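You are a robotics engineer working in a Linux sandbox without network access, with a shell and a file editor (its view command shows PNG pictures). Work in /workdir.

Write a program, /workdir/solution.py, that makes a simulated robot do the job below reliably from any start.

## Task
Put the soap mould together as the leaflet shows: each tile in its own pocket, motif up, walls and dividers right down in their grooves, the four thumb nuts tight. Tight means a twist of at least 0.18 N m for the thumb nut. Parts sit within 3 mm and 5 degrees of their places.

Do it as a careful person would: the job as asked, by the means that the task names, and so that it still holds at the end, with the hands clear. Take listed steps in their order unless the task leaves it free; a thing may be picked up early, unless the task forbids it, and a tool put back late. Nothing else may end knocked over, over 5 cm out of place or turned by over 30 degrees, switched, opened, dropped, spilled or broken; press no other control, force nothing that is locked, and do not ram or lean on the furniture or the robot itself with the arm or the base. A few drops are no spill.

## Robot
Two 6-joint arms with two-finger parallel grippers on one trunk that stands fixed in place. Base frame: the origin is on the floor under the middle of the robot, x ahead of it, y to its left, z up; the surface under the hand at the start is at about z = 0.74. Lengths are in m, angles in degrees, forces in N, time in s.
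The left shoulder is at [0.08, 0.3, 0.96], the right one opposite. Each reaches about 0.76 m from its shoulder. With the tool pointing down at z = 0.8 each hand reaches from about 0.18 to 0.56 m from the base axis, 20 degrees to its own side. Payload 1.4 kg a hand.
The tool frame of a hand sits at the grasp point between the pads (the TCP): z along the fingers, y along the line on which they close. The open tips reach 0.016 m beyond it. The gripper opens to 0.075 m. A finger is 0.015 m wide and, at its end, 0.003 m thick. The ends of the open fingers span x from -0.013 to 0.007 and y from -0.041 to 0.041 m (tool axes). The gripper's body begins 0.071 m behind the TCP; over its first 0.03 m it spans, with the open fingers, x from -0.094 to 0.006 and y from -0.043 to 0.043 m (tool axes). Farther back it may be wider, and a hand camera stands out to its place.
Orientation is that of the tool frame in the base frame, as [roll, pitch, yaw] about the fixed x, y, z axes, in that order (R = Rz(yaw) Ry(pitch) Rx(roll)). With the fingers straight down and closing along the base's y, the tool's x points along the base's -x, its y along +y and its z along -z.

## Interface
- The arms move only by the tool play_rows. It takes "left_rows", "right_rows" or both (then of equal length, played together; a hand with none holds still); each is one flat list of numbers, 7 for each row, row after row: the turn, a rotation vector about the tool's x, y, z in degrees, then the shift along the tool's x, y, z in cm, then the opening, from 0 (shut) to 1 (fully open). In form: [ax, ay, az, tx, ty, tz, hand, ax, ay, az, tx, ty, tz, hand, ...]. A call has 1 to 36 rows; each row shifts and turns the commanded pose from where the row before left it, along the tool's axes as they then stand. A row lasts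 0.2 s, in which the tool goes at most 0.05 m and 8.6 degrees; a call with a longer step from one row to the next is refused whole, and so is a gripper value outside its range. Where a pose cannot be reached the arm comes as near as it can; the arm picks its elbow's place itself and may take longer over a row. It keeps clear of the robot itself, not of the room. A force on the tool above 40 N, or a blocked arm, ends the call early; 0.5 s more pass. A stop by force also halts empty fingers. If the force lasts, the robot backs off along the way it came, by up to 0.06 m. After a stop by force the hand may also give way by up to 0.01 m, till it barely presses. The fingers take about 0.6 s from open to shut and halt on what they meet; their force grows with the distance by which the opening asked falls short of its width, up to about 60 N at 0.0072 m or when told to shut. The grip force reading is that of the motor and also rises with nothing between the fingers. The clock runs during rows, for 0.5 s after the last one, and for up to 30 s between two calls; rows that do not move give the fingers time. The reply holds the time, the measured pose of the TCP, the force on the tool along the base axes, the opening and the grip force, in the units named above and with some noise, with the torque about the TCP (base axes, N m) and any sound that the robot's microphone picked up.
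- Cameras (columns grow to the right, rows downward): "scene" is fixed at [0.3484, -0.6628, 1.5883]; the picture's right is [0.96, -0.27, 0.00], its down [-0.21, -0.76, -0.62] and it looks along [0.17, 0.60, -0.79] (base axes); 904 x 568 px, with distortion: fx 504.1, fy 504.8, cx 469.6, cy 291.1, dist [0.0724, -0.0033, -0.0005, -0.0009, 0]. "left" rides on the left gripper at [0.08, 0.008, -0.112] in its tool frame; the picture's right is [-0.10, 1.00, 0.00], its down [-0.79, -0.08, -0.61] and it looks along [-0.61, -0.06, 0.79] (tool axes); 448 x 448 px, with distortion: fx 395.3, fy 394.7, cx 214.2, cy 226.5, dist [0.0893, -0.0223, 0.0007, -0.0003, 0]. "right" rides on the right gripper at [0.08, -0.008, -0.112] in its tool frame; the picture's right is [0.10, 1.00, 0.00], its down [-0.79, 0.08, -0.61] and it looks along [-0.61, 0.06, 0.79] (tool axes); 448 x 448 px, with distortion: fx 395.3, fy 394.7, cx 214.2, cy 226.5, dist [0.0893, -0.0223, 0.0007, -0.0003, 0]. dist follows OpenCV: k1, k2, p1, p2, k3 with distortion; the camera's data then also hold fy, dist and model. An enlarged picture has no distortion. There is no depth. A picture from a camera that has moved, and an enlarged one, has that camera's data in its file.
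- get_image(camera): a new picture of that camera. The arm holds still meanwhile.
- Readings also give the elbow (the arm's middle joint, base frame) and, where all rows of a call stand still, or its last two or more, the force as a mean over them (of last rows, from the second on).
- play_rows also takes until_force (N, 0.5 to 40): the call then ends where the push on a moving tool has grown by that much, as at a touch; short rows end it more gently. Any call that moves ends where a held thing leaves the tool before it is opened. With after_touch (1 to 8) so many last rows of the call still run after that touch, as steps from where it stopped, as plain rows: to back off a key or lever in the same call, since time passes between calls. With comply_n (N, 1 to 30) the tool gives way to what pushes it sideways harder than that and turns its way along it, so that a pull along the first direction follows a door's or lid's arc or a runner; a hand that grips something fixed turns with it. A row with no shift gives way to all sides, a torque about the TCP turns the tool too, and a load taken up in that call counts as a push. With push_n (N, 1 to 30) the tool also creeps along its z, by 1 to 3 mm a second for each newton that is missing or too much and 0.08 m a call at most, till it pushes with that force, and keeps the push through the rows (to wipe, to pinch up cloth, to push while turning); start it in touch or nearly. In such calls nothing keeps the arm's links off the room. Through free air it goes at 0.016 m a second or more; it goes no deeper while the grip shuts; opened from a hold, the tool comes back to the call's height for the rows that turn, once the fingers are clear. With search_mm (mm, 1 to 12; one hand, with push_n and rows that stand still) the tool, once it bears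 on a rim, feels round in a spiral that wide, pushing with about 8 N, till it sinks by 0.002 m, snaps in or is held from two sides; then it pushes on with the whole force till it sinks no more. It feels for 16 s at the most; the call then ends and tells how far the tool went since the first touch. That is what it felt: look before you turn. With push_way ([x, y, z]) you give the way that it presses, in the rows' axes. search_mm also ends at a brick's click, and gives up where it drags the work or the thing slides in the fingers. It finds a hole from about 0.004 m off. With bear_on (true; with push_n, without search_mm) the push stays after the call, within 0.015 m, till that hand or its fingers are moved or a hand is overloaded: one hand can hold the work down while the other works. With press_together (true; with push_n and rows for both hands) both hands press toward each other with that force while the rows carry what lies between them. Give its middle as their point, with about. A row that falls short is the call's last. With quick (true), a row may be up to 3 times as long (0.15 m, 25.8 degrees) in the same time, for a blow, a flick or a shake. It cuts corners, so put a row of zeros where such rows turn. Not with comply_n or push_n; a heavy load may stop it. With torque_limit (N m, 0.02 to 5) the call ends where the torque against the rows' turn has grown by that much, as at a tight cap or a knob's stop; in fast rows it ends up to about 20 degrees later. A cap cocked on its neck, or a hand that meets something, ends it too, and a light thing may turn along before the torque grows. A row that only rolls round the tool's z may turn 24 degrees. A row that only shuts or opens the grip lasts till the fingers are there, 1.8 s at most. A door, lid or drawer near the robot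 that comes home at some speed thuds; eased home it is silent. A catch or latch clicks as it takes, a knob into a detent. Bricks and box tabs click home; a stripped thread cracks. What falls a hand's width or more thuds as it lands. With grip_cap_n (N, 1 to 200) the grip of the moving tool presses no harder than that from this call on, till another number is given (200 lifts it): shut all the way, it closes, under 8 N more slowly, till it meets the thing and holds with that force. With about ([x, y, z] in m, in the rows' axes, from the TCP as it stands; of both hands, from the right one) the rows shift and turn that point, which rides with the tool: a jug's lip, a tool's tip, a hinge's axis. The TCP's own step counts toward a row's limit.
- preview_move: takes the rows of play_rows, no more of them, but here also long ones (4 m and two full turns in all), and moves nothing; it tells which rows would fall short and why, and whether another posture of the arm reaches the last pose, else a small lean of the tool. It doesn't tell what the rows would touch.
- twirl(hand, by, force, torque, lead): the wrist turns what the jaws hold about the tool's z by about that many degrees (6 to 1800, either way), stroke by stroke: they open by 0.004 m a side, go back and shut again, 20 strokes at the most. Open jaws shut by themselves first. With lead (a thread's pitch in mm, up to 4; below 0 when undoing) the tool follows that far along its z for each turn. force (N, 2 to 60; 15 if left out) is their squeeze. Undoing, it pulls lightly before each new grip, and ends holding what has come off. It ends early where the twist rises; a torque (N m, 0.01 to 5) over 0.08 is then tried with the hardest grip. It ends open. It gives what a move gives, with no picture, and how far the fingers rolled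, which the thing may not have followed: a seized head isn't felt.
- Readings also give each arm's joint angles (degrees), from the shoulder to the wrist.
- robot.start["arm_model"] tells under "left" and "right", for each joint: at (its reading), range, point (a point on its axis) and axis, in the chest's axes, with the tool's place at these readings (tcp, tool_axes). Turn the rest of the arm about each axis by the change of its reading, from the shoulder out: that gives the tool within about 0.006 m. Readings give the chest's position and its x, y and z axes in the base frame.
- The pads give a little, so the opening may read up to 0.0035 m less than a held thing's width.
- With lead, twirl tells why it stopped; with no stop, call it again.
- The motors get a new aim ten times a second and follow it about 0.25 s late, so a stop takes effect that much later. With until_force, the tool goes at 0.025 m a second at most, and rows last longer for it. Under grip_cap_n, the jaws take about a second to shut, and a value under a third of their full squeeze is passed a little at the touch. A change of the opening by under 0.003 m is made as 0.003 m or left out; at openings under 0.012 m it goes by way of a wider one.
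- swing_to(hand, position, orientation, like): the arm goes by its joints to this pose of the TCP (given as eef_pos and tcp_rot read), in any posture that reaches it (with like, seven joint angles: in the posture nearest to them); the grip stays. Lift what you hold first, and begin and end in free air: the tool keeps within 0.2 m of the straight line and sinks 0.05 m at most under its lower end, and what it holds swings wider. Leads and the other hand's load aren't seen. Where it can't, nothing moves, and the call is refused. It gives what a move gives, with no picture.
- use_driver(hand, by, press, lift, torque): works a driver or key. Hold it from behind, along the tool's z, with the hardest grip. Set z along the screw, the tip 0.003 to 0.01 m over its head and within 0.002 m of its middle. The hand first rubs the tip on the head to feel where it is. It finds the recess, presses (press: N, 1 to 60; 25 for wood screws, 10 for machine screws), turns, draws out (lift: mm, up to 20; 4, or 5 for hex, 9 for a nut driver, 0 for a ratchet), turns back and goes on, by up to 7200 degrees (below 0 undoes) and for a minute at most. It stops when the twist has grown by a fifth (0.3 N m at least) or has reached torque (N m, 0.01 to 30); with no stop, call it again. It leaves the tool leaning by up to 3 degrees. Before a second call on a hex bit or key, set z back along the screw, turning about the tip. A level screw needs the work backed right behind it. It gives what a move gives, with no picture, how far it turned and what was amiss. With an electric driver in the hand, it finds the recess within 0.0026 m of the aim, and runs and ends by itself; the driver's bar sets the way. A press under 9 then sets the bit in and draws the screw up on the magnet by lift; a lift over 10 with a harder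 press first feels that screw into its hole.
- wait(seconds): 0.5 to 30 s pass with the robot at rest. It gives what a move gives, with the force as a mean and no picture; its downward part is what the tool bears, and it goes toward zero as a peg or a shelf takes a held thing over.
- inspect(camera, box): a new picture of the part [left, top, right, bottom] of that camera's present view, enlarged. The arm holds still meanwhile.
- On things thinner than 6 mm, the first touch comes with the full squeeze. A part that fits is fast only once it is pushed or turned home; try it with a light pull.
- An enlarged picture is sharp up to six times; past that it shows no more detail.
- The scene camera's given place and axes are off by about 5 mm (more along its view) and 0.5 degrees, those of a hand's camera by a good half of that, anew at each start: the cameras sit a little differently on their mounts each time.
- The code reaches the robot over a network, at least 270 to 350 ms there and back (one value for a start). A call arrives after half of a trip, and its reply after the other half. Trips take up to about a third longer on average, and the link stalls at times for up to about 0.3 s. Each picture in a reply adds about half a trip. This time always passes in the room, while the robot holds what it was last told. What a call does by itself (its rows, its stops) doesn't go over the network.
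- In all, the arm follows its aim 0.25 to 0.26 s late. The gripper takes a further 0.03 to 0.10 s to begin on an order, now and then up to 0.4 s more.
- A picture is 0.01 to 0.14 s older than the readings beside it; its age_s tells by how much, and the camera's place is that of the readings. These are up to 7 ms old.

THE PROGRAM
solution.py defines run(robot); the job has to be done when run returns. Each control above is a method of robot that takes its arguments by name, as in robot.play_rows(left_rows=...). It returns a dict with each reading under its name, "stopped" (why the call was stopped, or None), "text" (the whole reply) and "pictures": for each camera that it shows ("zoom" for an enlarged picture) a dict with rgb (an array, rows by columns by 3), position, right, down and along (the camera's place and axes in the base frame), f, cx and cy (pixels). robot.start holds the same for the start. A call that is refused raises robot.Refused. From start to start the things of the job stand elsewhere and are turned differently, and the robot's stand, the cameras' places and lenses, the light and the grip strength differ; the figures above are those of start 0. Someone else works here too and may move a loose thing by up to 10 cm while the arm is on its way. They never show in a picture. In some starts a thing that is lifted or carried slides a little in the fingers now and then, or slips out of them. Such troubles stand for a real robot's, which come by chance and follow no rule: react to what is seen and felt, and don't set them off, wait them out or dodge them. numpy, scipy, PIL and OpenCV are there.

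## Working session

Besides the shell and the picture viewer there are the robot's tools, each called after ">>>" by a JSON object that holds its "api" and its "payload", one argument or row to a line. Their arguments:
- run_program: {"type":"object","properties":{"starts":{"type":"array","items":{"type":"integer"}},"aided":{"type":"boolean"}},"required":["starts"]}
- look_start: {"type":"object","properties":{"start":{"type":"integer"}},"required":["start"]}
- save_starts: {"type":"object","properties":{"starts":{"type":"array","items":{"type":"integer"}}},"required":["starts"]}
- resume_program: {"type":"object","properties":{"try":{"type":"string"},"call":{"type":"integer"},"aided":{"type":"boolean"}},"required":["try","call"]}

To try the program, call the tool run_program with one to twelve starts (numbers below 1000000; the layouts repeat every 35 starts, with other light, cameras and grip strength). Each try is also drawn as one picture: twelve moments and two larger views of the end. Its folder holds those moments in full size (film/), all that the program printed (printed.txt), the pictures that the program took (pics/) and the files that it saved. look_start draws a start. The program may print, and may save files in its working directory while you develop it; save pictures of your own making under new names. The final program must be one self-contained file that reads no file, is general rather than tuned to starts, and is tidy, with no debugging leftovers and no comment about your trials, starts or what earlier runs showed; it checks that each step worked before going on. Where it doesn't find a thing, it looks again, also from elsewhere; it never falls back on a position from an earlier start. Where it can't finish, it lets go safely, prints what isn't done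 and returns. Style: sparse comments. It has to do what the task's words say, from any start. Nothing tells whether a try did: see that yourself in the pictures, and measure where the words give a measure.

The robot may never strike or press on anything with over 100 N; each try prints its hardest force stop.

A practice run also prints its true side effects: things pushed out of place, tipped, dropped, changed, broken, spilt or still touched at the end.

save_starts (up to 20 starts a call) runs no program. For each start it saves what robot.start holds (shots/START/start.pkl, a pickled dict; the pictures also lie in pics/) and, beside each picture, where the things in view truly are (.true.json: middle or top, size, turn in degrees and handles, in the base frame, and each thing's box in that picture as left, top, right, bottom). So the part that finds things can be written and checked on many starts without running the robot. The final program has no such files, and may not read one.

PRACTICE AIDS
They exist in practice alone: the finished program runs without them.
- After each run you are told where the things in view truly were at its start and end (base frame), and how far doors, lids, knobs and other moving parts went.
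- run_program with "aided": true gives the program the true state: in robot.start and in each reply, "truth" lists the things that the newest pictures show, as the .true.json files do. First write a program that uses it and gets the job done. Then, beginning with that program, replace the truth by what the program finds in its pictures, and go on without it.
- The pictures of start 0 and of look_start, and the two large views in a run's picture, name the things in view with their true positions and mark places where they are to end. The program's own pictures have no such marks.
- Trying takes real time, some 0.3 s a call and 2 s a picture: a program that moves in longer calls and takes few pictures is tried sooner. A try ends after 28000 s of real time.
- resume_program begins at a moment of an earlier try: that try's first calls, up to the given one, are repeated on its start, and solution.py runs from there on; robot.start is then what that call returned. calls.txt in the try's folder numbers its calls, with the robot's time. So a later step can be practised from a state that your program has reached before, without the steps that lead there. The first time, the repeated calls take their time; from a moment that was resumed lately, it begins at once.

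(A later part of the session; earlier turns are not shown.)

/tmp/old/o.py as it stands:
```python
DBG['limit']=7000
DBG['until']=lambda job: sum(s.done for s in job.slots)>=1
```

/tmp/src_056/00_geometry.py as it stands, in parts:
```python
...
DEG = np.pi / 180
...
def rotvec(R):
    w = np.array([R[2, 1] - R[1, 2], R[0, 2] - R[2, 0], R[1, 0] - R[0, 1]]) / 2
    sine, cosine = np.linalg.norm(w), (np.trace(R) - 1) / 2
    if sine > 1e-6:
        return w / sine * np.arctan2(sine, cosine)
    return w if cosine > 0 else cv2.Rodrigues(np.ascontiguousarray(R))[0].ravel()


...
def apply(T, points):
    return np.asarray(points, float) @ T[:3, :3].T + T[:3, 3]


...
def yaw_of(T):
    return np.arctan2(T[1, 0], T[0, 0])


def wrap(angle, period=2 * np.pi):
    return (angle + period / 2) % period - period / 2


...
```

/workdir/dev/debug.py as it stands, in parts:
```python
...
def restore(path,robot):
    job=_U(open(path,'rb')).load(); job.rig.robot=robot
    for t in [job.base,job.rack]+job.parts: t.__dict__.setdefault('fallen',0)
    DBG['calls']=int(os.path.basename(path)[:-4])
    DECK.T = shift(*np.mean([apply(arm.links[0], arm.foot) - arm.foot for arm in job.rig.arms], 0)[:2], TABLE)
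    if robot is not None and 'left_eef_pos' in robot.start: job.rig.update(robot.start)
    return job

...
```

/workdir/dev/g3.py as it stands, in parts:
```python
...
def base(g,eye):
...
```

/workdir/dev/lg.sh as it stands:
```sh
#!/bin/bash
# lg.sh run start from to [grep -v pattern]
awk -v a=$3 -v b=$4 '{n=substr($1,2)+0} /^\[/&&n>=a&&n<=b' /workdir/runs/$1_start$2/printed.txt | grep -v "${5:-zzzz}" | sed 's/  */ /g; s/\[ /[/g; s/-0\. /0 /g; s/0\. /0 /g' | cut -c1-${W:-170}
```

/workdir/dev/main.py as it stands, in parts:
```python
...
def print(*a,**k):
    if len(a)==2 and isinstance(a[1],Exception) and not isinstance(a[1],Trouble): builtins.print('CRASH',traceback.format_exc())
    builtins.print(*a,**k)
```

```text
truly, at the start (base frame, m): mould base middle [0.57, -0.025, 0.786], turned 93.0 degrees; pink motif tile middle [0.572, -0.249, 0.747], turned -88.0 degrees; yellow motif tile middle [0.356, -0.437, 0.747], turned -77.0 degrees; teal motif tile middle [0.484, -0.236, 0.747], turned -92.0 degrees; purple motif tile middle [0.369, -0.17, 0.747], turned 26.0 degrees; orange motif tile middle [0.477, -0.349, 0.747], turned -100.0 degrees; blue motif tile middle [0.371, -0.344, 0.747], turned -116.0 degrees; long wall middle [0.325, 0.344, 0.765], turned -75.0 degrees; end wall middle [0.449, 0.235, 0.765], turned 90.0 degrees; cross divider middle [0.601, 0.227, 0.771], turned -84.0 degrees; clamp bar middle [0.574, -0.417, 0.745], turned -85.0 degrees; long wall middle [0.39, 0.27, 0.765], turned 90.0 degrees; end wall middle [0.514, 0.247, 0.765], turned -87.0 degrees; cross divider middle [0.641, 0.232, 0.771], turned -84.0 degrees; clamp bar middle [0.719, -0.314, 0.745], turned 44.0 degrees; long divider middle [0.561, 0.223, 0.771], turned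 -84.0 degrees
truly, at the end (base frame, m): mould base middle [0.452, -0.023, 0.786], turned 93.0 degrees; pink motif tile middle [0.417, -0.082, 0.762], turned -87.0 degrees; yellow motif tile middle [0.414, -0.025, 0.762], turned -87.0 degrees; teal motif tile middle [0.412, 0.032, 0.762], turned -87.0 degrees; purple motif tile middle [0.493, -0.078, 0.762], turned 92.0 degrees; orange motif tile middle [0.491, -0.022, 0.762], turned -87.0 degrees; blue motif tile middle [0.489, 0.036, 0.762], turned -87.0 degrees; long wall middle [0.536, -0.019, 0.785], turned 93.0 degrees; end wall middle [0.449, 0.066, 0.785], turned -177.0 degrees; cross divider middle [0.455, -0.051, 0.785], turned 2.0 degrees; clamp bar middle [0.457, -0.127, 0.815], turned 3.0 degrees; long wall middle [0.369, -0.026, 0.785], turned -87.0 degrees; end wall middle [0.457, -0.112, 0.785], turned 2.0 degrees; cross divider middle [0.452, 0.006, 0.785], turned 2.0 degrees; clamp bar middle [0.449, 0.082, 0.815], turned 3.0 degrees; long divider middle [0.453, -0.023, 0.785], turned -88.0 degrees
grew by the amount asked; the commanded pose is now the measured one
[1087 3770s] TEXT ["left joints allow a turn about the tool's z of: [90.0, -140.0]", 'stopped in row 7 (left hand): the torque grew by the amount asked; the commanded pose is now the measured one']
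[1087 3770s]   twist True 0.45 [0.18, -0.36, 0.12] w 23.7 60.2
The mould is put together.
[1091 3777s] END 19 done; MB 292 cpu 190
                                                                                                                                                                                                                                                                                                                                                                                                                                                                                                                                                                                                                                                                                                                                                                                                                                                                                                                                                                                                                                                                                                                                                                                                                                                                                                                                                                                                                                                                                                                                                                                                                                                                                                                                                                                                                                                                                                                                                                                                                                                                                                                                                                                    .

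start 228: the program ran to its end; ended at 2157 s after 1145 calls; force stops 0; side effects: none; picture: runs/056_start228/film.png
truly, at the start (base frame, m): mould base middle [0.541, 0.032, 0.786], turned -88.0 degrees; pink motif tile middle [0.663, -0.319, 0.747], turned -179.0 degrees; yellow motif tile middle [0.387, -0.419, 0.747], turned -126.0 degrees; teal motif tile middle [0.575, -0.187, 0.747], turned -169.0 degrees; purple motif tile middle [0.424, -0.177, 0.747], turned -107.0 degrees; orange motif tile middle [0.518, -0.363, 0.747], turned -70.0 degrees; blue motif tile middle [0.407, -0.28, 0.747], turned -136.0 degrees; long wall middle [0.383, 0.374, 0.765], turned 89.0 degrees; end wall middle [0.484, 0.307, 0.765], turned 92.0 degrees; cross divider middle [0.642, 0.367, 0.771], turned -78.0 degrees; clamp bar middle [0.546, -0.467, 0.745], turned -170.0 degrees; long wall middle [0.435, 0.366, 0.765], turned 88.0 degrees; end wall middle [0.545, 0.31, 0.765], turned -86.0 degrees; cross divider middle [0.681, 0.375, 0.771], turned -78.0 degrees; clamp bar middle [0.723, -0.026, 0.745], turned -68.0 degrees; long divider middle [0.603, 0.359, 0.771], turned -78.0 degrees
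truly, at the end (base frame, m): mould base middle [0.448, 0.024, 0.786], turned -86.0 degrees; pink motif tile middle [0.483, 0.083, 0.762], turned -86.0 degrees; yellow motif tile middle [0.487, 0.026, 0.762], turned -86.0 degrees; teal motif tile middle [0.49, -0.03, 0.762], turned 94.0 degrees; purple motif tile middle [0.406, 0.078, 0.762], turned -86.0 degrees; orange motif tile middle [0.41, 0.021, 0.762], turned -86.0 degrees; blue motif tile middle [0.413, -0.035, 0.762], turned -86.0 degrees; long wall middle [0.365, 0.019, 0.785], turned -86.0 degrees; end wall middle [0.443, 0.113, 0.785], turned -176.0 degrees; cross divider middle [0.45, -0.005, 0.785], turned 4.0 degrees; clamp bar middle [0.454, -0.078, 0.815], turned -176.0 degrees; long wall middle [0.531, 0.03, 0.785], turned 94.0 degrees; end wall middle [0.453, -0.065, 0.785], turned 4.0 degrees; cross divider middle [0.447, 0.052, 0.785], turned 4.0 degrees; clamp bar middle [0.441, 0.127, 0.815], turned 3.0 degrees; long divider middle [0.449, 0.023, 0.785], turned -87.0 degrees
w by the amount asked; the commanded pose is now the measured one
[1141 3997s] TEXT ["right joints allow a turn about the tool's z of: [200.0, -40.0]", 'stopped in row 8 (right hand): the torque grew by the amount asked; the commanded pose is now the measured one']
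[1141 3997s]   twist True 0.45 [0.04, -0.03, -0.05] w 23.4 59.1
The mould is put together.
[1145 4005s] END 19 done; MB 252 cpu 211
                                                                                                                                                                                                                                                                                                                                                                                                                                                                                                                                                                                                                                                                                                                                                                                                                                                                                                                                                                                                                                                                                                                                                                                                                                                                                                                                                                                                                                                                                                                                                                                                                                                                                                                                                                                                                                                                                                                                                                                                                                                                                                                                                                                    .

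start 229: the program ran to its end; ended at 2203 s after 1184 calls; force stops 0; side effects: none; picture: runs/056_start229/film.png
truly, at the start (base frame, m): mould base middle [0.688, -0.014, 0.786], turned 94.0 degrees; pink motif tile middle [0.564, -0.371, 0.747], turned -91.0 degrees; yellow motif tile middle [0.405, -0.466, 0.747], turned 58.0 degrees; teal motif tile middle [0.56, -0.248, 0.747], turned -47.0 degrees; purple motif tile middle [0.409, -0.231, 0.747], turned 90.0 degrees; orange motif tile middle [0.636, -0.499, 0.747], turned 19.0 degrees; blue motif tile middle [0.465, -0.379, 0.747], turned -95.0 degrees; long wall middle [0.379, 0.347, 0.765], turned 81.0 degrees; end wall middle [0.497, 0.22, 0.765], turned 96.0 degrees; cross divider middle [0.634, 0.262, 0.771], turned -72.0 degrees; clamp bar middle [0.485, -0.058, 0.745], turned 104.0 degrees; long wall middle [0.446, 0.255, 0.765], turned 87.0 degrees; end wall middle [0.539, 0.264, 0.765], turned -89.0 degrees; cross divider middle [0.672, 0.274, 0.771], turned -72.0 degrees; clamp bar middle [0.778, -0.381, 0.745], turned -127.0 degrees; long divider middle [0.596, 0.249, 0.771], turned -72.0 degrees
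truly, at the end (base frame, m): mould base middle [0.458, -0.023, 0.786], turned 90.0 degrees; pink motif tile middle [0.419, -0.08, 0.762], turned -90.0 degrees; yellow motif tile middle [0.419, -0.023, 0.762], turned 90.0 degrees; teal motif tile middle [0.419, 0.035, 0.762], turned -90.0 degrees; purple motif tile middle [0.496, -0.08, 0.762], turned 90.0 degrees; orange motif tile middle [0.496, -0.023, 0.762], turned 90.0 degrees; blue motif tile middle [0.496, 0.035, 0.762], turned -90.0 degrees; long wall middle [0.374, -0.023, 0.785], turned -90.0 degrees; end wall middle [0.458, -0.112, 0.785], turned 0.0 degrees; cross divider middle [0.457, -0.051, 0.785], turned 0.0 degrees; clamp bar middle [0.458, -0.126, 0.815], turned 0.0 degrees; long wall middle [0.541, -0.023, 0.785], turned 90.0 degrees; end wall middle [0.458, 0.066, 0.785], turned 180.0 degrees; cross divider middle [0.459, 0.006, 0.785], turned 0.0 degrees; clamp bar middle [0.459, 0.082, 0.815], turned -180.0 degrees; long divider middle [0.458, -0.023, 0.785], turned -90.0 degrees
 [-0.02, -0.41, 0.06] w 23.4 54.9
[1174 3734s]  fit follow_nut 0.85/405 base 0.00/0 [0.2 1.9 0.  0.  0.  0. ] [-1.2 -0.1 -2.7  0.1 -0.  -0. ]
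[1178 3751s]   twist True 0.45 [-0.13, 0.1, 0.06] w 24.3 54.9
[1179 3759s]   twist True 0.45 [-0.05, -0.01, 0.11] w 24.3 54.9
[1180 3770s]   twist True 0.45 [0.09, -0.2, 0.45] w 24.3 54.4
The mould is put together.
[1184 3778s] END 19 done; MB 261 cpu 201
                                                                                                                                                                                                                                                                                                                                                                                                                                                                                                                                                                                                                                                                                                                                                                                                                                                                                                                                                                                                                                                                                                                                                                                                                                                                                                                                                                                                                                                                                                                                                                                                                                                                                                                                                                                                                                                                                                                                                                                                                                                                                                                                                                                    .
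```

```bash
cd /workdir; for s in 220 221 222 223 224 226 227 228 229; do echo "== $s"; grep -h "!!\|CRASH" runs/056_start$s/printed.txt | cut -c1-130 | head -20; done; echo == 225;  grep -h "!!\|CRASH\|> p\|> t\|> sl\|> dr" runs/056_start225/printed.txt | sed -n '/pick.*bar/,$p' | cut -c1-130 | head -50
```

```text
== 220
== 221
[481 1287s] !! in slide the bar is not where it was
[600 1608s] !! in tighten the left arm cannot reach there
[612 1657s] !! in tighten the left arm cannot reach there
[625 1702s] !! in tighten the left arm cannot reach there
[638 1747s] !! in tighten the left arm cannot reach there
== 222
[184 490s] !! in pick the pink slipped out of the fingers
[308 780s] !! in place the long wall slipped out of the fingers
[361 953s] !! in hand_over stopped in row 27 (left hand): the arm was blocked; the commanded pose is now the measured one
== 223
[589 1684s] !! in place the bar does not sit right
== 224
== 226
[389 1078s] !! in place the long wall does not go home
[437 1258s] !! in place the long wall does not go home
[447 1294s] !! in place the long wall does not go home
[598 1838s] !! in place the end wall does not go home
== 227
[252 674s] !! in pick the purple is not where it was
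== 228
[563 1496s] !! in slide the left arm cannot reach there
[619 1709s] !! in slide the bar is not where it was
== 229
[478 1185s] !! in place the end wall does not sit right
[647 1641s] !! in slide the bar is not where it was
[664 1683s] !! in slide the bar is not where it was
== 225
[1735 5078s] > pick right bar(0.561,-0.371,0.740,76) cost 1.1 lean 0 tilt 0 at -1 open 52
[1749 5088s] > place right slot bar (0.104,0.000,0.070,90)
[1767 5128s] > draw_near bar(0.664,-0.355,0.740,-91)
[1767 5131s] > slide right bar(0.664,-0.355,0.740,-91) (-0.013,-0.006,0.025,168) (-0.130,-0.015,0.000,0) 
[1777 5146s] > pick right bar(0.544,-0.369,0.740,-91) cost 2.8 lean 0 tilt 25 at -6 open 52
[1788 5154s] > place right slot bar (-0.104,0.000,0.070,-90)
[1825 5311s] > pick right nut(0.384,-0.242,0.740,-27) cost 0.3 lean 0 tilt 15 at -1 open 42
[1839 5322s] > place right slot nut (-0.104,0.084,0.086,140)
[1856 5348s] > tighten slot nut
[1859 5353s] !! in tighten the mould is not where it was
[1867 5373s] > tighten slot nut
[1870 5381s] !! in tighten the mould is not where it was
[1878 5395s] > tighten slot nut
[1881 5403s] !! in tighten the mould is not where it was
[1897 5441s] > tighten slot nut
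[1900 5448s] !! in tighten the mould is not where it was
[1908 5463s] > tighten slot nut
[1911 5471s] !! in tighten the mould is not where it was
[1919 5485s] > tighten slot nut
[1922 5492s] !! in tighten the mould is not where it was
[1930 5508s] > tighten slot nut
[1933 5515s] !! in tighten the mould is not where it was
[1941 5531s] > tighten slot nut
[1944 5538s] !! in tighten the mould is not where it was
```

```bash
cd /workdir && grep -h "!!\|CRASH\|> p\|> t\|> sl\|> dr\|> h\|found" runs/056_start225/printed.txt | sed -n '/pick.*long wall/,/pick.*bar/p' | cut -c1-150 | awk 'NR<=70'; echo; grep -c "!!" runs/056_start225/printed.txt
```

```text
[509 1569s] > pick left long wall(0.260,0.305,0.740,-85) cost 1.4 lean 0 tilt 25 at -6 open 36
[519 1584s] > place left slot long wall (0.000,0.084,0.020,180)
[545 1679s] > pick left long wall(0.314,0.262,0.740,92) cost 0.1 lean 0 tilt 10 at 2 open 36
[557 1696s] > place left slot long wall (0.000,-0.084,0.020,0)
[592 1860s] !! in place the long wall does not sit right
[601 1880s]   found LOST []
[601 1880s] > pick left long wall(0.415,0.070,0.774,176) cost 0.0 lean 0 tilt 5 at 1 open 36
[613 1900s] > place left slot long wall (0.000,-0.084,0.020,0)
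[632 1961s] !! in place the base is not where it should be
[641 2010s]   found base(0.413,-0.009,0.740,176) blue(0.359,0.033,0.755,86) yellow(0.410,-0.047,0.755,-94) purple(0.472,0.025,0.755,-94) orange(0.415,
[641 2010s] > place left slot long wall (0.000,-0.084,0.020,0)
[661 2078s] !! in place the base is not where it should be
[671 2133s]   found base(0.415,-0.009,0.740,176) blue(0.361,0.034,0.755,86) yellow(0.413,-0.047,0.755,-94) purple(0.475,0.026,0.755,-94) orange(0.418,
[671 2133s] > place left slot long wall (0.000,-0.084,0.020,0)
[710 2299s] !! in place the long wall does not sit right
[719 2319s]   found LOST []
[719 2319s] > pick left long wall(0.417,0.071,0.772,175) cost 0.0 lean 0 tilt 5 at 1 open 36
[733 2342s] > place left slot long wall (0.000,-0.084,0.020,0)
[768 2492s] !! in place the long wall does not sit right
[777 2514s]   found LOST []
[777 2515s] > pick left long wall(0.417,0.072,0.774,176) cost 0.1 lean 0 tilt 5 at 1 open 36
[788 2536s] > place left slot long wall (0.000,-0.084,0.020,0)
[829 2704s] > pick left end wall(0.422,0.211,0.740,-86) cost 0.0 lean 0 tilt 5 at -1 open 30
[839 2720s] > place left slot end wall (0.089,0.000,0.020,90)
[874 2845s] > pick left end wall(0.475,0.311,0.740,86) cost 4.3 lean 0 tilt 30 at 22 open 30
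[886 2864s] > place left slot end wall (-0.089,0.000,0.020,-90)
[929 3041s] !! in place the end wall does not go home
[932 3057s] > put_down left (0.402,0.305,0.740,107) 
[939 3072s] > pick left end wall(0.407,0.304,0.740,108) cost 3.3 lean 0 tilt 35 at 8 open 30
[949 3083s] > place left slot end wall (-0.089,0.000,0.020,-90)
[962 3118s] !! in place the end wall is not where it should be
[964 3136s] > place left slot end wall (-0.089,0.000,0.020,-90)
[1016 3298s] !! in place the end wall does not go home
[1019 3318s] > put_down left (0.367,0.215,0.740,117) 
[1023 3329s] !! in put_down stopped in row 1 (left hand): the force on the tool passed its limit at 52 N (the readings are from after the stop); the c
[1024 3331s] > put_down left (0.352,0.215,0.740,122) 
[1028 3338s] !! in put_down stopped in row 1 (left hand): the force on the tool passed its limit at 48 N (the readings are from after the stop); the c
[1029 3340s] > put_down left (0.349,0.238,0.740,107) 
[1036 3350s] > pick left end wall(0.350,0.237,0.740,105) cost 2.9 lean 0 tilt 30 at 22 open 30
[1045 3360s] > place left slot end wall (-0.089,0.000,0.020,-90)
[1052 3383s] !! in place the base is not where it should be
[1062 3432s]   found base(0.411,-0.010,0.740,176) blue(0.357,0.033,0.755,86) yellow(0.409,-0.048,0.755,-94) purple(0.471,0.024,0.755,-94) orange(0.414
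[1062 3432s] > place left slot end wall (-0.089,0.000,0.020,-90)
[1106 3595s] !! in place the end wall does not go home
[1109 3611s] > put_down left (0.427,0.285,0.740,102) 
[1116 3623s] > pick left end wall(0.429,0.281,0.740,102) cost 3.8 lean 0 tilt 35 at 23 open 30
[1123 3629s] > place left slot end wall (-0.089,0.000,0.020,-90)
[1160 3747s] !! in place the end wall does not go home
[1163 3762s] > put_down left (0.402,0.236,0.740,99) 
[1170 3774s] > pick left end wall(0.405,0.237,0.740,99) cost 4.4 lean 0 tilt 35 at 8 open 30
[1179 3784s] > place left slot end wall (-0.089,0.000,0.020,-90)
[1183 3799s] !! in place the end wall is not where it should be
[1185 3806s] > place left slot end wall (-0.089,0.000,0.020,-90)
[1189 3816s] !! in place the end wall is not where it should be
[1191 3822s] > place left slot end wall (-0.089,0.000,0.020,-90)
[1207 3857s] !! in place the end wall is not where it should be
[1209 3874s] > put_down left (0.402,0.255,0.740,123) 
[1216 3885s] > pick left end wall(0.405,0.254,0.740,123) cost 3.9 lean 0 tilt 30 at 22 open 30
[1225 3892s] > place left slot end wall (-0.089,0.000,0.020,-90)
[1260 3985s] > draw_near long divider(0.528,0.278,0.746,-87)
[1260 3985s] > pick left long divider(0.528,0.278,0.746,-87) cost 0.4 lean 0 tilt 15 at -3 open 23
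[1272 3998s] > place left slot long divider (0.000,0.000,0.020,180)
[1309 4183s] !! in place the left arm cannot reach there
[1319 4226s]   found LOST []
[1319 4226s] > put_down left (0.330,0.409,0.740,-48) 
[1326 4237s] > pick left long divider(0.331,0.414,0.740,-48) cost 0.3 lean 0 tilt 15 at -3 open 23
[1336 4245s] !! in pick the fingers missed the long divider
[1343 4254s]   found LOST []
[1343 4254s] > draw_near long divider(0.348,0.391,0.742,-48)
[1343 4255s] > hand_over left long divider(0.348,0.391,0.742,-48) cost 0.3 lean 0 tilt 90 at 13 open 68 right long divider(0.348,0.391,0.742,-48) cost

40
```

View /workdir/runs/056_start225/film.png

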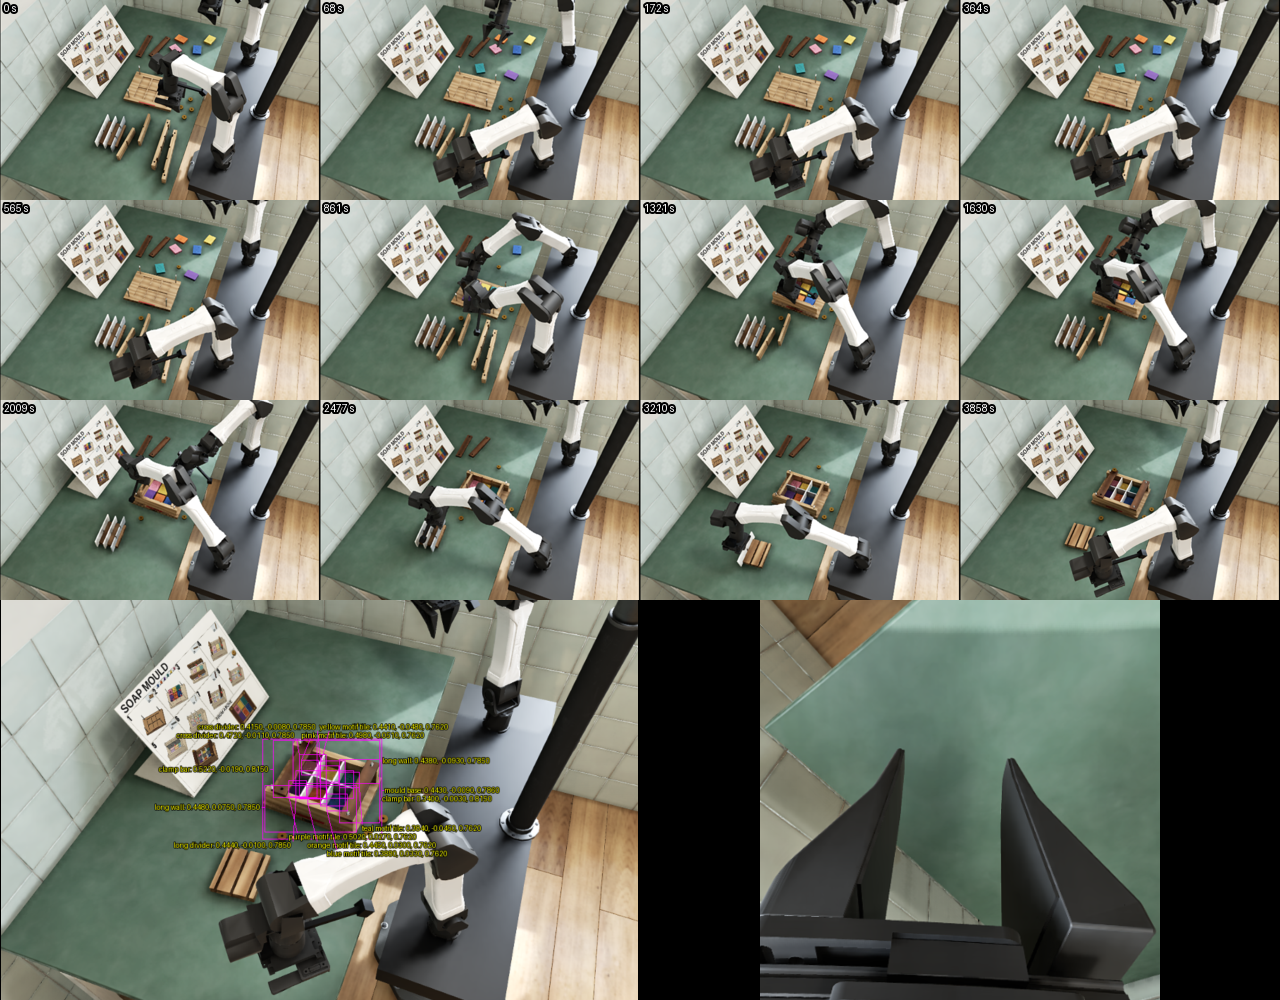

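```bash
cd /workdir && W=170 bash dev/lg.sh 056 225 0 330 'TEXT\|misfit' | cut -c1-170 | head -150 | awk 'NR<=45 || /!!|>|found/' | head -110
```

```text
[0 0s] > recover
[4 3s] > spot_base
[7 9s] > calibrate left
[9 15s] fit calibrate 0.94/374 [-21.1 31. 6.4 -1.2 2.5 -1.2]
[11 22s] fit calibrate 0.90/305 [2.4 -3.7 1.3 -0.6 0.4 0.3]
[13 26s] fit calibrate 0.85/385 [-1.9 2.6 -4.5 0.2 -0.9 0 ]
[15 34s] fit calibrate 0.85/387 [3.1 0.9 0.3 0.3 0.3 -0.2]
[17 39s] fit calibrate 0.82/429 [0.2 0 -0.6 0.1 0 0 ]
[19 47s] fit calibrate 0.89/368 [2.1 2. 1.3 -0.1 -0.2 -0.3]
[19 47s] > calibrate right
[22 57s] fit calibrate 0.93/360 [24.2 31. 3.9 1. -1. 2. ]
[24 62s] fit calibrate 0.91/271 [-3.9 3.9 -5.9 0.6 0.9 0 ]
[26 65s] fit calibrate 0.85/398 [-1. -3.5 -7.2 -0.3 1.3 -0.4]
[29 74s] fit calibrate 0.85/325 [-1.4 0.9 0.5 0.6 -0.1 0.5]
[31 82s] fit calibrate 0.83/427 [-2.6 1.5 1.5 0.1 0.1 0 ]
[33 86s] fit calibrate 0.86/391 [-0.6 0.4 -0.1 -0.4 0.4 0.4]
[33 87s] > search
[94 509s] found blue(0.321,-0.415,0.740,-78) purple(0.299,-0.208,0.740,-13) orange(0.443,-0.477,0.740,-17) teal(0.485,-0.197,0.740,-60) pink(0.459,-0.380,0.740,143) long 
[94 509s] > arrange
[94 510s] > pick right nut(0.257,-0.037,0.740,0) cost 0.0 lean 0 tilt 5 at -0 open 42
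[97 533s] fit sight 0.81/213 base 0.87/81 [1.3 0.9 0 0 0 0 ]|nut 0.78/65 [-2.5 -2.4 0 0 0 0.3]|nut 0.83/1 [-0.9 -1.2 0 0 0 0 ] [-1.5 0.8 1.8 0 -0.2 0 ]
[99 536s] fit sight 0.81/200 base 0.87/75 [0.6 -0.4 0 0 0 0.1]|nut 0.75/64 [-0.4 0.2 0 0 0 0 ]|nut 0.00/0 [0 0 0 0 0 -0.] [-0.3 -0.3 1. 0.1 -0.1 0 ]
[101 538s] fit sight 0.81/196 base 0.90/75 [0.2 -0.5 0 0 0 0.1]|nut 0.76/61 [-0.2 0.1 0 0 0 0 ]|nut 0.00/0 [0 0 0 0 0 -0.] [-0.1 -0.3 0.4 0 0 0 ]
[107 545s] > put_down right (0.393,-0.242,0.740,-27)
[109 559s] fit watch 0.87/63 nut 0.87/63 [1.4 0.6 -2.7 0.4 -1.1 0 ]
[113 566s] fit sight 0.78/117 purple 0.85/35 [4.8 2.4 0 0 0 0.2]|teal 0.62/18 [1.6 3.6 0 0 0 0.4]|nut 0.78/63 [-3.2 -1.7 0 0 0 -0.1] [2.1 -0.6 2.5 0 0.2 -0.1]
[113 566s] > pick left nut(0.290,0.026,0.740,0) cost 0.0 lean 0 tilt 5 at -0 open 42
[116 572s] fit sight 0.81/293 base 0.87/163 [-1.2 -0.2 0 0 0 -0.2]|nut 0.73/61 [-1.5 -1.4 0 0 0 -0.3]|nut 0.75/69 [0.6 0.6 0 0 0 0 ] [0.2 -0.3 0.9 0.1 -0.3 0 ]
[118 575s] fit sight 0.83/288 base 0.91/141 [0.4 0.5 0 0 0 -0.1]|nut 0.72/61 [-0.2 0 0 0 0 0 ]|nut 0.72/70 [0 0.3 0 0 0 -0.1] [0.1 0.8 0.4 0 -0.1 0 ]
[123 581s] > put_down left (0.475,0.146,0.740,15)
[125 594s] fit watch 0.87/57 nut 0.87/57 [1.2 -2.2 -2.5 -1.4 -0.8 0 ]
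[129 601s] fit sight 0.57/341 base 0.59/79 [0 3.6 0 0 0 -0.1]|end wall 0.69/107 [0.6 9.7 0 0 0 -0.1]|nut 0.75/63 [-1. 3.4 0 0 0 0.2] [2.4 -0.2 2.5 0.2 0.4 -0.1]
[129 601s] > drag_base (0.412,-0.022,0.740,176)
[131 608s] fit sight 0.87/337 base 0.89/296 [-6.8 0.3 0 0 0 0 ]|purple 0.00/0 [0 0 0 0 0 -0.]|teal 0.73/13 [4. 0 0 0 0 -0.3] [0.4 0.4 1.2 0.2 0.2 0.1]
[133 614s] fit sight 0.89/194 base 0.89/194 [-13.5 -9.6 0 0 0 0.4]|purple 0.00/0 [0 0 0 0 0 -0.]|teal 0.00/0 [0 0 0 0 0 -0.] [3.3 -0.6 4.4 -0.1 0.2 -0.1]
[136 621s] !! in drag_base the fingers missed a stud
[136 621s] > recover
[139 624s] > search
[147 647s] found LOST []
[147 647s] > arrange
[147 647s] > drag_base (0.421,0.013,0.740,176)
[149 654s] fit sight 0.87/380 base 0.91/294 [-0.6 4.5 0 0 0 0.2]|purple 0.00/0 [0 0 0 0 0 0.]|teal 0.55/12 [-0.5 -1.1 0 0 0 -0.1] [0.7 1.1 1.1 0.1 0.1 -0.2]
[151 658s] fit sight 0.89/178 base 0.89/178 [-13.7 -8.2 0 0 0 0.1]|purple 0.00/0 [0 0 0 0 0 -0.]|teal 0.00/0 [0 0 0 0 0 -0.] [3.6 -0.5 5.2 -0.1 0.4 -0.1]
[154 664s] !! in drag_base the fingers missed a stud
[154 664s] > recover
[157 669s] > search
[166 694s] > lose base(0.486,-0.026,0.740,-178)
[166 696s] found LOST []
[166 696s] > arrange
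[166 697s] > drag_base (0.415,-0.021,0.740,-179)
[173 715s] !! in drag_base the fingers missed a stud
[173 715s] > recover
[176 719s] > search
[184 743s] found LOST []
[184 743s] > arrange
[184 744s] > drag_base (0.413,-0.009,0.740,178)
[195 772s] > scrutinise cross divider(0.618,0.284,0.740,94)
[195 772s] > pick right yellow(0.269,-0.526,0.740,75) cost 1.6 lean 0 tilt 5 at 1 open 68
[207 790s] > place right slot yellow (0.000,0.038,0.015,90)
[222 829s] > pick right orange(0.443,-0.477,0.740,-17) cost 1.7 lean 0 tilt 10 at -2 open 68
[233 845s] > place right slot orange (0.000,-0.038,0.015,-90)
[256 910s] > pick right pink(0.458,-0.384,0.740,143) cost 1.7 lean 0 tilt 5 at 1 open 68
[268 928s] > place right slot pink (-0.057,0.038,0.015,90)
[291 992s] > pick right teal(0.489,-0.200,0.740,-61) cost 1.6 lean 0 tilt 5 at -1 open 68
[302 1016s] > place right slot teal (0.057,0.038,0.015,-90)
[319 1058s] > pick right purple(0.304,-0.206,0.740,-13) cost 2.8 lean 0 tilt 25 at -6 open 68
[328 1072s] > place right slot purple (-0.057,-0.038,0.015,-90)
```

```bash
cd /workdir && cat > dev/q37.py <<'EOF'
import sys,glob,re,time
src=''.join(open(f).read() for f in sorted(glob.glob('/workdir/src/*.py')))+open('/workdir/dev/debug.py').read()
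exec(src)
TR={210:(.473,.010,-91),211:(.468,-.07,-98),212:(.523,.044,-90),213:(.63,-.091,-146),214:(.473,-.028,54),215:(.534,-.057,168),216:(.47,-.17,8),217:(.427,-.029,86),218:(.46,-.046,86),219:(.482,-.015,172),
220:(.449,-.017,-97),221:(.481,-.047,-87),222:(.567,-.09,-24),223:(.585,.02,-9),224:(.458,.078,-89),225:(.5,-.027,-177),226:(.483,-.148,-180),227:(.57,-.025,93),228:(.541,.032,-88),229:(.688,-.014,94)}
if __name__=='__main__':
  for s,(x,y,a) in TR.items():
    d=glob.glob(f'/workdir/runs/05[56]_start{s}')[0]
    job=restore(min(glob.glob(d+'/ck/*.pkl'),key=lambda f:int(os.path.basename(f)[:-4])),None)
    B=job.base.T; p=B[:3,3]
    print(s,'err',(B[:2,3]-(x,y))*1e3,'%.1f'%(wrap(yaw_of(B)-a*DEG)/DEG),*[(arm.name,(apply(arm.links[0],p)-p)*1e3,(rotvec(arm.links[0][:3,:3])/DEG).round(1),'chi %.0f'%(arm.flaws@arm.flaws)) for arm in job.rig.arms])
EOF
python dev/q37.py
```

```text
210 err [-12.12 -24.25] -0.3 ('left', array([  5.34, -22.75,   8.12]), array([ 0.1, -1.2, -0.3]), 'chi 10') ('right', array([ -4.48, -16.43,   8.25]), array([ 0.1, -1. , -0. ]), 'chi 9')
211 err [ 2.39 -7.85] 0.1 ('left', array([-8.19, -9.17,  7.49]), array([ 0.1, -0.6, -0.2]), 'chi 5') ('right', array([-2.43, -2.49, 11.83]), array([ 0.1, -1. ,  0.6]), 'chi 6')
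212 err [ 6.11 -3.58] -0.2 ('left', array([19.42, -0.56,  8.63]), array([-0. , -0.9, -0.1]), 'chi 6') ('right', array([8.97, 8.59, 6.52]), array([ 0.4, -0.4,  0.6]), 'chi 14')
213 err [-0.71 -0.12] 0.0 ('left', array([0.71, 5.27, 9.65]), array([ 0.3, -0.8,  0.4]), 'chi 5') ('right', array([ 7.42, -2.21,  7.6 ]), array([-0.1, -0.7, -0. ]), 'chi 6')
214 err [  7.88 -20.62] 0.3 ('left', array([ 27.18, -15.88,   4.95]), array([-0.3, -0.5,  0.6]), 'chi 18') ('right', array([ 12.36, -17.97,  10.73]), array([-0.1, -1.1, -0.1]), 'chi 11')
215 err [ 6.84 19.07] 0.5 ('left', array([ 4.61, 18.42, 13.54]), array([ 0.1, -1.1,  0.7]), 'chi 8') ('right', array([18.55, 11.26,  5.62]), array([-0.1, -0.8,  0.4]), 'chi 10')
216 err [-8.38 -3.34] 0.8 ('left', array([-21.62,  -1.81,  13.99]), array([-0.1, -0.6,  0.3]), 'chi 19') ('right', array([-12.59, -10.12,   5.45]), array([-0.1, -0.6,  0.1]), 'chi 8')
217 err [  0.34 -10.8 ] 0.4 ('left', array([  8.95, -14.14,  10.2 ]), array([-0.2, -0.9, -0.4]), 'chi 9') ('right', array([-13.41,  -8.1 ,   9.12]), array([ 0.2, -0.6,  0.3]), 'chi 11')
218 err [ 2.25 -7.71] 0.2 ('left', array([20.64, -3.4 ,  6.91]), array([-0., -1.,  0.]), 'chi 11') ('right', array([ 3.91, -5.3 ,  7.5 ]), array([ 0.1, -0.9,  0. ]), 'chi 3')
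219 err [ 6.   -2.14] -0.3 ('left', array([-7.  , -2.28,  1.08]), array([ 0.1, -0. , -0.8]), 'chi 10') ('right', array([11.22, -8.34,  8.54]), array([-0.3, -0.8, -1. ]), 'chi 6')
220 err [-11.57  11.08] 0.3 ('left', array([ 7.27, 17.62,  3.58]), array([-0. , -0.9,  0.6]), 'chi 8') ('right', array([5.74, 5.22, 5.64]), array([-0. , -0.9, -0.5]), 'chi 6')
221 err [-0.41  2.6 ] 0.2 ('left', array([22.78,  5.62,  1.72]), array([ 0.1, -1. , -0. ]), 'chi 17') ('right', array([-8.34,  3.  ,  9.74]), array([-0.2, -0.9,  0.1]), 'chi 10')
222 err [ -3.34 -11.11] 0.3 ('left', array([-13.53, -15.23,  11.92]), array([-0. , -1. , -0.4]), 'chi 10') ('right', array([ 5.42, -7.09,  8.52]), array([-0. , -0.6,  0.2]), 'chi 7')
223 err [-0.18 -0.81] 0.4 ('left', array([-0.61, -8.62,  9.13]), array([ 0.1, -0.8, -0.5]), 'chi 6') ('right', array([13.87, -9.49,  8.94]), array([-0.4, -1.1, -0.1]), 'chi 7')
224 err [-2.49 -7.28] -0.3 ('left', array([13.69, -3.58,  6.76]), array([-0. , -0.9, -0.2]), 'chi 5') ('right', array([-13.64, -10.16,   7.5 ]), array([-0.1, -0.7, -0.2]), 'chi 14')
225 err [-34.82  -4.08] -1.4 ('left', array([-31.27,   3.66,   9.96]), array([ 0.2, -0.9, -0.8]), 'chi 18') ('right', array([-30.3 ,  -4.92,  14.38]), array([-0.1, -1. , -0.9]), 'chi 26')
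226 err [-8.66  0.87] 0.5 ('left', array([-14.53,   0.75,   6.98]), array([ 0. , -0.7, -0.1]), 'chi 8') ('right', array([-6.99,  7.05,  5.74]), array([-0.1, -0.8,  0.9]), 'chi 9')
227 err [-9.23  4.42] 0.0 ('left', array([-19.06,   3.8 ,  15.83]), array([-0.2, -1. , -0.1]), 'chi 15') ('right', array([-1.74,  4.23,  6.98]), array([ 0.1, -0.6,  0.2]), 'chi 5')
228 err [-5.46 -7.25] 0.1 ('left', array([ 5.38, -1.25,  5.36]), array([-0. , -0.5,  0.1]), 'chi 3') ('right', array([ 7.06, -1.94,  8.3 ]), array([ 0.1, -0.8,  0.1]), 'chi 9')
229 err [-1.4  -6.84] 0.4 ('left', array([ 3.17, -9.5 ,  9.28]), array([-0.1, -0.8, -0.1]), 'chi 4') ('right', array([ -9.88, -12.55,  17.66]), array([-0.1, -0.9,  0.1]), 'chi 19')
```

```bash
cd /workdir && wc -l src/*.py && cat dev/o.py
```

```text
   129 src/00_geometry.py
   187 src/10_shapes.py
   271 src/20_vision.py
   277 src/30_arm.py
   606 src/40_plan.py
   402 src/50_find.py
   345 src/60_job.py
   313 src/70_hands.py
   278 src/80_job.py
  2808 total
DBG['limit']=7000
```

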